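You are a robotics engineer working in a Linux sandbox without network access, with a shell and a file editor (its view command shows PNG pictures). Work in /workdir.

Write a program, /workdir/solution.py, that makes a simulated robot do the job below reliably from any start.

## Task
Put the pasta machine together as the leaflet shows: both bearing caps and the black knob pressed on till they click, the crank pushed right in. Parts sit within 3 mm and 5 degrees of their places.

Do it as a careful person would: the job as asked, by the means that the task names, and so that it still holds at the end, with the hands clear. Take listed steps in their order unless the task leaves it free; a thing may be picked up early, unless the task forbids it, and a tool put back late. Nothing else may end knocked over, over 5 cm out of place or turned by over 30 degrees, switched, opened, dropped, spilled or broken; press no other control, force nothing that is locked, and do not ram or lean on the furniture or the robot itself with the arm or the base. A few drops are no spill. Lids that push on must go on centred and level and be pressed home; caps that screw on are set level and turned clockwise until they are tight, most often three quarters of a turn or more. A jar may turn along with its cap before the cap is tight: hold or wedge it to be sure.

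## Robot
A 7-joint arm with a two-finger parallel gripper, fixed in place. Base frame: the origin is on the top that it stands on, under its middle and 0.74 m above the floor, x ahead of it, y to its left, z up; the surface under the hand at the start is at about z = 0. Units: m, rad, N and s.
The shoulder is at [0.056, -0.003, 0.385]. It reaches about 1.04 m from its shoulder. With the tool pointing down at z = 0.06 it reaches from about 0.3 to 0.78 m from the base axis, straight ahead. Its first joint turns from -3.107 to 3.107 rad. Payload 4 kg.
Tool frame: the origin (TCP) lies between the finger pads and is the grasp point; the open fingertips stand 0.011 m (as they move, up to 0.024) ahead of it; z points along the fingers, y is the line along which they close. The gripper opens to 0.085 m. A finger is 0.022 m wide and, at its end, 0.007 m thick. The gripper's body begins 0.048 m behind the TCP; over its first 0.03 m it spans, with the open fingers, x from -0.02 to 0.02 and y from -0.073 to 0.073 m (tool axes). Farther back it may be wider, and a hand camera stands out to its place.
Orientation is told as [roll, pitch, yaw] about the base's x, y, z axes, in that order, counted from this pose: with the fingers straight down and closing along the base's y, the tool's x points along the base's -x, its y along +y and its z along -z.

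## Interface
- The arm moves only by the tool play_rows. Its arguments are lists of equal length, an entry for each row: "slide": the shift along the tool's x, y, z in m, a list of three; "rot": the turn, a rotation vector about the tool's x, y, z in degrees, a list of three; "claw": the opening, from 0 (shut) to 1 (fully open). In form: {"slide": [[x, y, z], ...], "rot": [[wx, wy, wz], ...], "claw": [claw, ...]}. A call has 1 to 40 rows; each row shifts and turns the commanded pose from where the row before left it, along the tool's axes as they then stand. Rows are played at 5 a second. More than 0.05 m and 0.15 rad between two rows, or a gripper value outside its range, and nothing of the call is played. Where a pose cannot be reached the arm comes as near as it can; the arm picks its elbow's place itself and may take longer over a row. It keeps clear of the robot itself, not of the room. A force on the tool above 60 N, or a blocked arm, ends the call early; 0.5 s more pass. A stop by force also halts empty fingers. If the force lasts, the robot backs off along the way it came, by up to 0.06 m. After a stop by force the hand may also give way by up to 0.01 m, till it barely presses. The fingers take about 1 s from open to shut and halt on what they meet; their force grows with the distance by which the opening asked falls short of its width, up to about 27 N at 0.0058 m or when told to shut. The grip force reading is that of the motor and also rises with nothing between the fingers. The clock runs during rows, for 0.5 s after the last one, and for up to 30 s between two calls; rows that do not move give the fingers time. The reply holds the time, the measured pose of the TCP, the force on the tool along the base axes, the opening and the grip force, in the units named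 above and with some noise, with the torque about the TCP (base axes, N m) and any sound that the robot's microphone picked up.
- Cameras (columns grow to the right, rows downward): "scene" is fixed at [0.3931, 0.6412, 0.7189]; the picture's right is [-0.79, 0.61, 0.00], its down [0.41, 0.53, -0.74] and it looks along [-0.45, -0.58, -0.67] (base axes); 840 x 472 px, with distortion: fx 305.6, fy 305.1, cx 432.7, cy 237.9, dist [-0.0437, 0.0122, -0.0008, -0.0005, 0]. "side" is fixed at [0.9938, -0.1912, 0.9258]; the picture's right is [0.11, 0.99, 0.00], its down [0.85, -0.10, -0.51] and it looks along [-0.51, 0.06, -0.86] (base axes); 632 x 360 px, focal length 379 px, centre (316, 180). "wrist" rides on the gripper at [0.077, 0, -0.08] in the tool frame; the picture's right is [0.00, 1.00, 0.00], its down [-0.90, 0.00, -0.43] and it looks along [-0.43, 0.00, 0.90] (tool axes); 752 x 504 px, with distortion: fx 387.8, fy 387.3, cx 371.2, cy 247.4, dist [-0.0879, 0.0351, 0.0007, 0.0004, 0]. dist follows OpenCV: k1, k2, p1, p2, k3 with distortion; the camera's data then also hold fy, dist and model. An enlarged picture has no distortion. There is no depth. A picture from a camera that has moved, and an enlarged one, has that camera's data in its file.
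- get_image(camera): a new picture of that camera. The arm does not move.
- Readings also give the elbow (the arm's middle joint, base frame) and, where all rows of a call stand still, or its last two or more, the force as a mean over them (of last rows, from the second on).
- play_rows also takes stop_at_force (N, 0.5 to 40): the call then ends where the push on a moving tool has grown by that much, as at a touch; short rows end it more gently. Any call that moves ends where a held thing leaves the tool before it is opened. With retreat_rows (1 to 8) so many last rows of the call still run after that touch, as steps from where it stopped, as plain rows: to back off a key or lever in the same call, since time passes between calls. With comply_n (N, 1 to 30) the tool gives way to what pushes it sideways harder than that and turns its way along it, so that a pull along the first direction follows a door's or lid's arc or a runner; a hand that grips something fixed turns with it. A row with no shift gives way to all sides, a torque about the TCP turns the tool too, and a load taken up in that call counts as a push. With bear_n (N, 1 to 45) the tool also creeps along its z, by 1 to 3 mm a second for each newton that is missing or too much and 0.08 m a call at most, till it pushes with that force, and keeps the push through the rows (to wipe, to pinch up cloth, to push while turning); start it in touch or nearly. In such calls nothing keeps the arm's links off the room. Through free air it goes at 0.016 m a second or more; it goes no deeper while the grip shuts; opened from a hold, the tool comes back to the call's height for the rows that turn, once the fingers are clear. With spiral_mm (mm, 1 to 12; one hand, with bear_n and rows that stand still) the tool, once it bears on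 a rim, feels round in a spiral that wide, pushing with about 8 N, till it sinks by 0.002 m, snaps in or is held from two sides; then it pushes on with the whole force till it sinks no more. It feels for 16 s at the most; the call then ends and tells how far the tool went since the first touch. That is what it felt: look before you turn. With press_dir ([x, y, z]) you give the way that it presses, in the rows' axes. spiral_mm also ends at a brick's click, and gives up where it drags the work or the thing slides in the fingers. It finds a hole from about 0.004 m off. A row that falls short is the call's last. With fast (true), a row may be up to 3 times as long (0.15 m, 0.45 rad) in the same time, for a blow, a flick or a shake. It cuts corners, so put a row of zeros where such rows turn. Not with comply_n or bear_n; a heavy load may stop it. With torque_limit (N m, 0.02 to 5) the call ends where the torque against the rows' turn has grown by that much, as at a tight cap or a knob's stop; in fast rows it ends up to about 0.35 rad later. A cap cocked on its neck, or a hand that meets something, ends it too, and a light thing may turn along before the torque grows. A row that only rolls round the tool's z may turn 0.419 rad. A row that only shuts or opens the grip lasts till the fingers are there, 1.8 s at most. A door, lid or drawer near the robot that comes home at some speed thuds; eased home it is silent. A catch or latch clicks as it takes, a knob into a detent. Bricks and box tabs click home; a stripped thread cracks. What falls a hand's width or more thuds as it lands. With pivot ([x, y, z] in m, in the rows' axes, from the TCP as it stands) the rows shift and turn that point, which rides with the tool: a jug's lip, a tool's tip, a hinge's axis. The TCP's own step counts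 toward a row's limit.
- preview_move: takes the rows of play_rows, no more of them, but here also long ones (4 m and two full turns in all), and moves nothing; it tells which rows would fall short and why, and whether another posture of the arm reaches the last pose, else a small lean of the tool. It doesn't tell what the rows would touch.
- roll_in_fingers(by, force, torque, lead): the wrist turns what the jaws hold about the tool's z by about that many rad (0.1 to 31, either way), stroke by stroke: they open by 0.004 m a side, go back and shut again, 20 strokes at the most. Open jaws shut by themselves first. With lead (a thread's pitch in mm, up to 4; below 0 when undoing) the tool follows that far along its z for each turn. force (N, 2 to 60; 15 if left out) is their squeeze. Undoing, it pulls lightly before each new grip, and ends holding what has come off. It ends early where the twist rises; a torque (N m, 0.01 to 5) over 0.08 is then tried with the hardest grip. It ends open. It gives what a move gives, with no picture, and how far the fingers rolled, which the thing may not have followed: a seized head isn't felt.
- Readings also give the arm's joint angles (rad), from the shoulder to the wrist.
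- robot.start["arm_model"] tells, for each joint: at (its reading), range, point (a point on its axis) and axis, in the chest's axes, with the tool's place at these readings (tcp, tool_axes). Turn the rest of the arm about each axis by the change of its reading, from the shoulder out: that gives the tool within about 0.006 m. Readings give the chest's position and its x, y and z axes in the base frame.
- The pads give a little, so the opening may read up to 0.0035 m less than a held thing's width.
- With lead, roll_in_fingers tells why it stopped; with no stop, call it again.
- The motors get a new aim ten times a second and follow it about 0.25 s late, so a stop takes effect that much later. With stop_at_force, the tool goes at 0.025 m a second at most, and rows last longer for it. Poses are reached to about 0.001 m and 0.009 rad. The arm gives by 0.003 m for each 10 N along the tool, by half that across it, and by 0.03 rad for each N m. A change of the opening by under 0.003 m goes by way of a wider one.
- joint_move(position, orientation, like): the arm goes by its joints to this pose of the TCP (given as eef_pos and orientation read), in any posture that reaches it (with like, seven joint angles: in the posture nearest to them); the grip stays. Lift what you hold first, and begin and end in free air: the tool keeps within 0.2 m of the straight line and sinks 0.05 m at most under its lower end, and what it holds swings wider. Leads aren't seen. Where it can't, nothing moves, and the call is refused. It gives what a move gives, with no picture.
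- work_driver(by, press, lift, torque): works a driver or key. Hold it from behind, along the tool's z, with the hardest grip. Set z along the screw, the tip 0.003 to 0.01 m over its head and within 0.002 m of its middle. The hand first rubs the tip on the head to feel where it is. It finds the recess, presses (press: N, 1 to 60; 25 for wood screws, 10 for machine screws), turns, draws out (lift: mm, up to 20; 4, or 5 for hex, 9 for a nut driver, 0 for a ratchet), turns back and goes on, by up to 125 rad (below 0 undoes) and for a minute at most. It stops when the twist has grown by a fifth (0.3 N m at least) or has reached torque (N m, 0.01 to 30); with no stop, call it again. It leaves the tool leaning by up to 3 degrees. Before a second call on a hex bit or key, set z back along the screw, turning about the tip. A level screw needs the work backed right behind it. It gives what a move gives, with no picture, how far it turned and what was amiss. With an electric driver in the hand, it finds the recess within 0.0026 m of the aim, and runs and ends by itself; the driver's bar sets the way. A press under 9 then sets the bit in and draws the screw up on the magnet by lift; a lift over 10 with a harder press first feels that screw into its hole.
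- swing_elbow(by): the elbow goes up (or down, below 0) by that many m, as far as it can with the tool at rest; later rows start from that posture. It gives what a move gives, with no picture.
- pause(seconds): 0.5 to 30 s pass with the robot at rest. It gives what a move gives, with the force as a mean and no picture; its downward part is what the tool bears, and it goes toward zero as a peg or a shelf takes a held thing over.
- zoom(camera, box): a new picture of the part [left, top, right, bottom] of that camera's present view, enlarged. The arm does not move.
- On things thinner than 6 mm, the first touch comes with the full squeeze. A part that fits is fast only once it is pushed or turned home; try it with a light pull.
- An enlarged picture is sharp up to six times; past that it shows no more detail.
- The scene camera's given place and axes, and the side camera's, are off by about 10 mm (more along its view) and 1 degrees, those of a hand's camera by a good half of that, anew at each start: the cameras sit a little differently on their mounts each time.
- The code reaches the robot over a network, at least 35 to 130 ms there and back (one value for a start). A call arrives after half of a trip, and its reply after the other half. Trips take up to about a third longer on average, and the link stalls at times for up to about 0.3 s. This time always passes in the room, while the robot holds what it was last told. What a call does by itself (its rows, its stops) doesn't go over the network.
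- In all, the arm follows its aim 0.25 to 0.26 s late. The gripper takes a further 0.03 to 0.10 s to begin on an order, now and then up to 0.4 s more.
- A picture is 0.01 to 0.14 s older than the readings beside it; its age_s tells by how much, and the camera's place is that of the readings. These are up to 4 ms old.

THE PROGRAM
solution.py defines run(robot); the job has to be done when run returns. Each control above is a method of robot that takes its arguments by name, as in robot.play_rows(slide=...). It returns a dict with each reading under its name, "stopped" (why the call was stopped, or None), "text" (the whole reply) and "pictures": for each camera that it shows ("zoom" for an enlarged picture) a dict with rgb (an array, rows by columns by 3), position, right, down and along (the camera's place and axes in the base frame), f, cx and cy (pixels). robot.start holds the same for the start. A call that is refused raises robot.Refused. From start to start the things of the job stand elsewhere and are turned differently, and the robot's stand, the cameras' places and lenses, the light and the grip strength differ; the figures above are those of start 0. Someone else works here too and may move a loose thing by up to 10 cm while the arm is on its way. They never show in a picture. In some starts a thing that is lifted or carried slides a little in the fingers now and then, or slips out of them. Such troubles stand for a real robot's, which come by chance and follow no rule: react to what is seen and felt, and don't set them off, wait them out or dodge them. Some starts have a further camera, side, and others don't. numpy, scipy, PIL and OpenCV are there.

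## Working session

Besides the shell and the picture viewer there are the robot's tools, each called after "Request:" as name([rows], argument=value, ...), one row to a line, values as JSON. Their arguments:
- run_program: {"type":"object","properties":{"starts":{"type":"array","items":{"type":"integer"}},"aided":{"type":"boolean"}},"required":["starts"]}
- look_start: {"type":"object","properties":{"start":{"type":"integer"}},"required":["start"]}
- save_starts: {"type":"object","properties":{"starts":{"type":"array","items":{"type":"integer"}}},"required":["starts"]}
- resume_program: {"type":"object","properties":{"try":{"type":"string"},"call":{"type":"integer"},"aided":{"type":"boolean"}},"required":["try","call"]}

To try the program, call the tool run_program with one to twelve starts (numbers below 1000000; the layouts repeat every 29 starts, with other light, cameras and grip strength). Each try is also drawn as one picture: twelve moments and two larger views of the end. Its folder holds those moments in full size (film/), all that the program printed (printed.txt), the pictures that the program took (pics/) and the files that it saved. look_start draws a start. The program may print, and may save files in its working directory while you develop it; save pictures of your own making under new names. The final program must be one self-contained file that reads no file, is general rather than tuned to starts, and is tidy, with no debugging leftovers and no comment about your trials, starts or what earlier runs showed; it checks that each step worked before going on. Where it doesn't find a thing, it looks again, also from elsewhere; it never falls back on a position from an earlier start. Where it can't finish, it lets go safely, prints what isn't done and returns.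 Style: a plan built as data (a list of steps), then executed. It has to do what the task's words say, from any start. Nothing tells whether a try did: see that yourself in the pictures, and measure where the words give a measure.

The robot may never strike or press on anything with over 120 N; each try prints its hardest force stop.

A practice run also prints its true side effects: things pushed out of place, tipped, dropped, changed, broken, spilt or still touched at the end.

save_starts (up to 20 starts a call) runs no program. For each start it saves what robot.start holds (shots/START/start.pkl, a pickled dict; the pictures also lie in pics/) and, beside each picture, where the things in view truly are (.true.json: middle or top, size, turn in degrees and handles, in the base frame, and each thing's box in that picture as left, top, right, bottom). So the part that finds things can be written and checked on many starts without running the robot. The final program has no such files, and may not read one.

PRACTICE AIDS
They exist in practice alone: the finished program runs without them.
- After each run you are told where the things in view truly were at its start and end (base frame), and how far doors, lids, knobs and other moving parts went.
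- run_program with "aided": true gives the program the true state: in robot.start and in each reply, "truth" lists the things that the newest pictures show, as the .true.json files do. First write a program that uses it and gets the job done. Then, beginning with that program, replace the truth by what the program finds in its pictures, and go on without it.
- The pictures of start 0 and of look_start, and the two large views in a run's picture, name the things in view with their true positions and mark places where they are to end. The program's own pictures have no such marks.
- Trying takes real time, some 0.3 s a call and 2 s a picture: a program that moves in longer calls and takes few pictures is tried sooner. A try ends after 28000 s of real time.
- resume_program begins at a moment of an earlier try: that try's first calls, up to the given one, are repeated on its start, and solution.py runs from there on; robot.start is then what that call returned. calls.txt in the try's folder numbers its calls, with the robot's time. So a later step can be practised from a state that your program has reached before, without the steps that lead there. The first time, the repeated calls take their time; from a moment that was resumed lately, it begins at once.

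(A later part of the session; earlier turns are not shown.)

View /workdir/tmp/b.png

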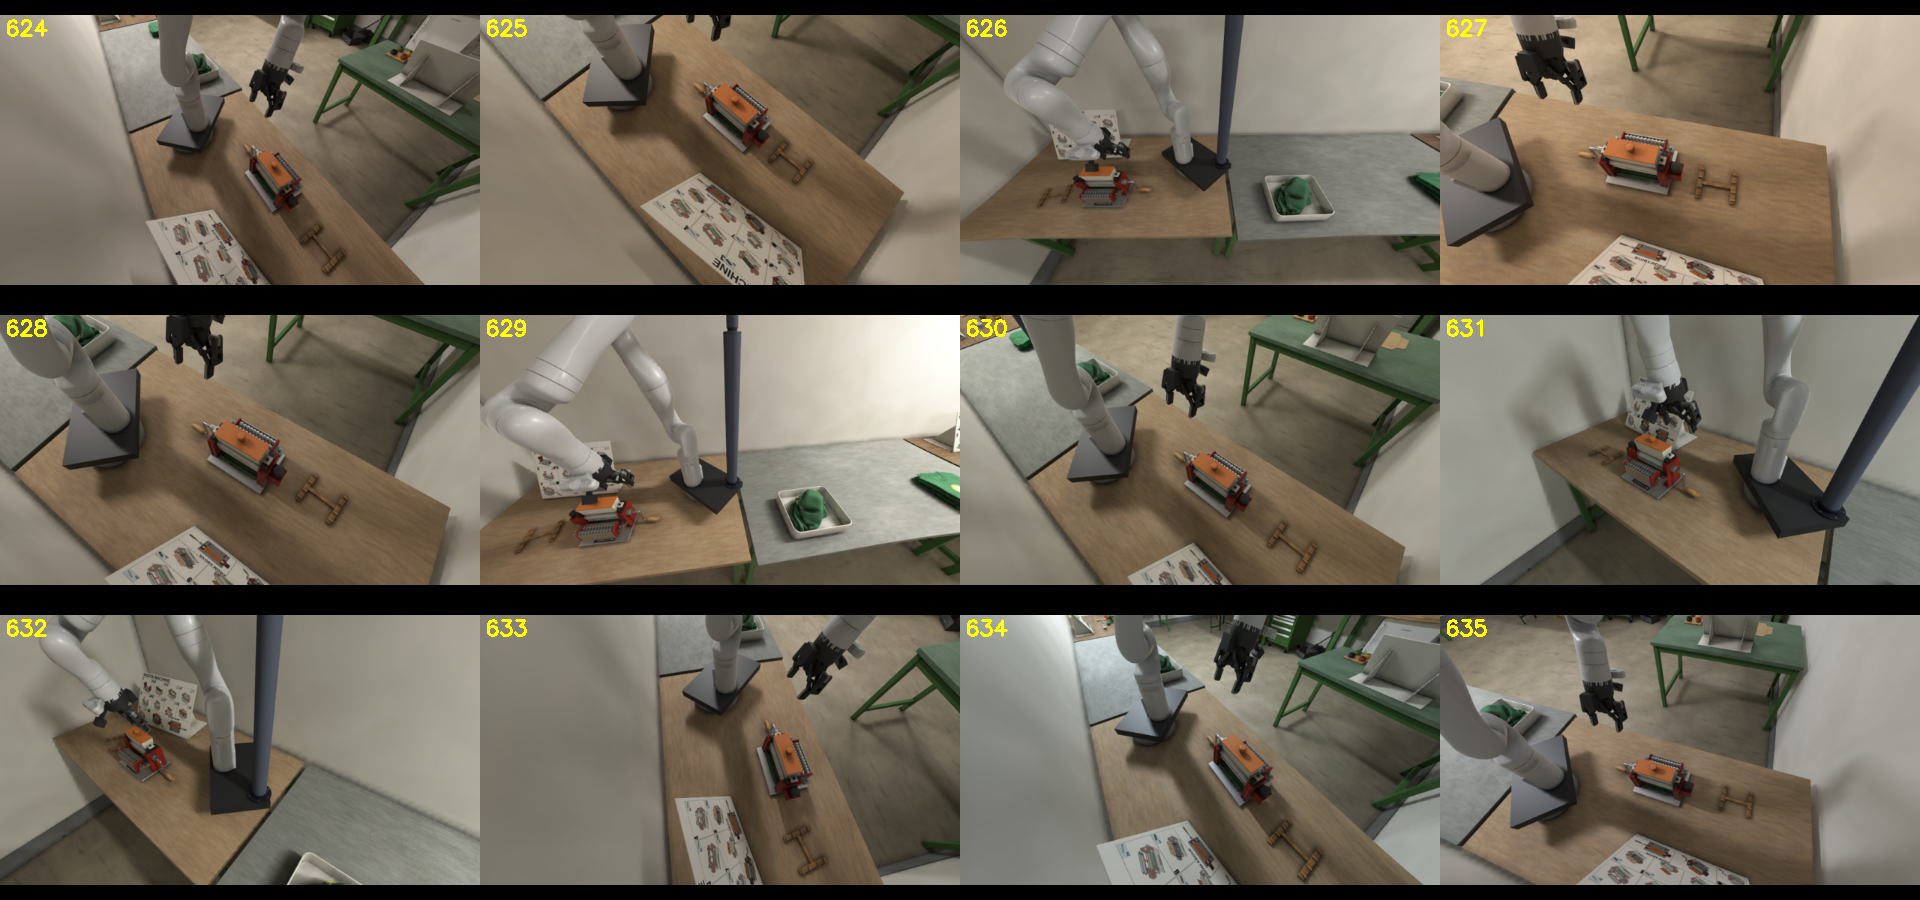

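View /workdir/runs/048_start624/film.png

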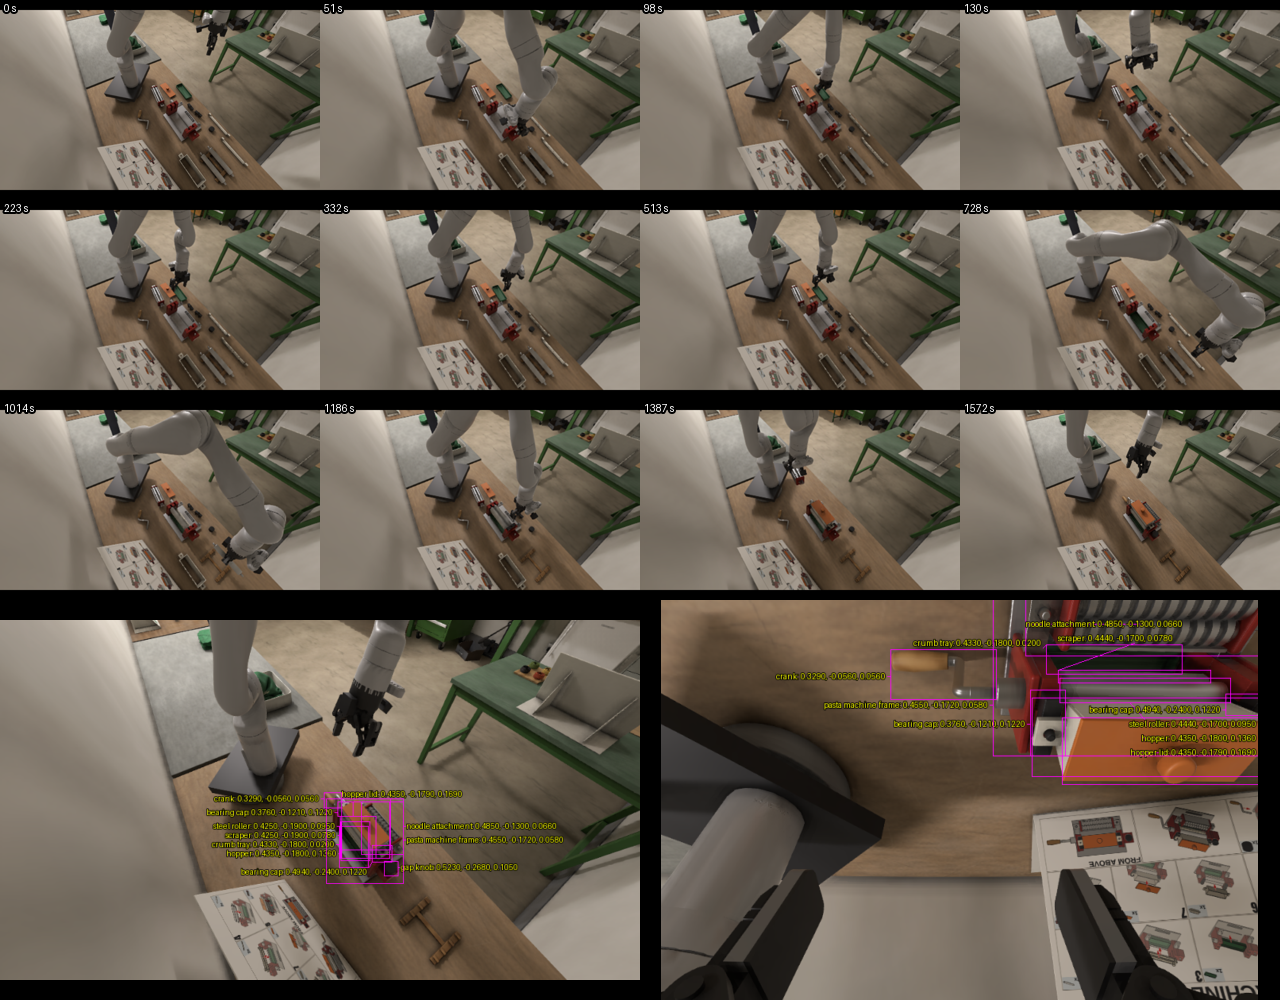

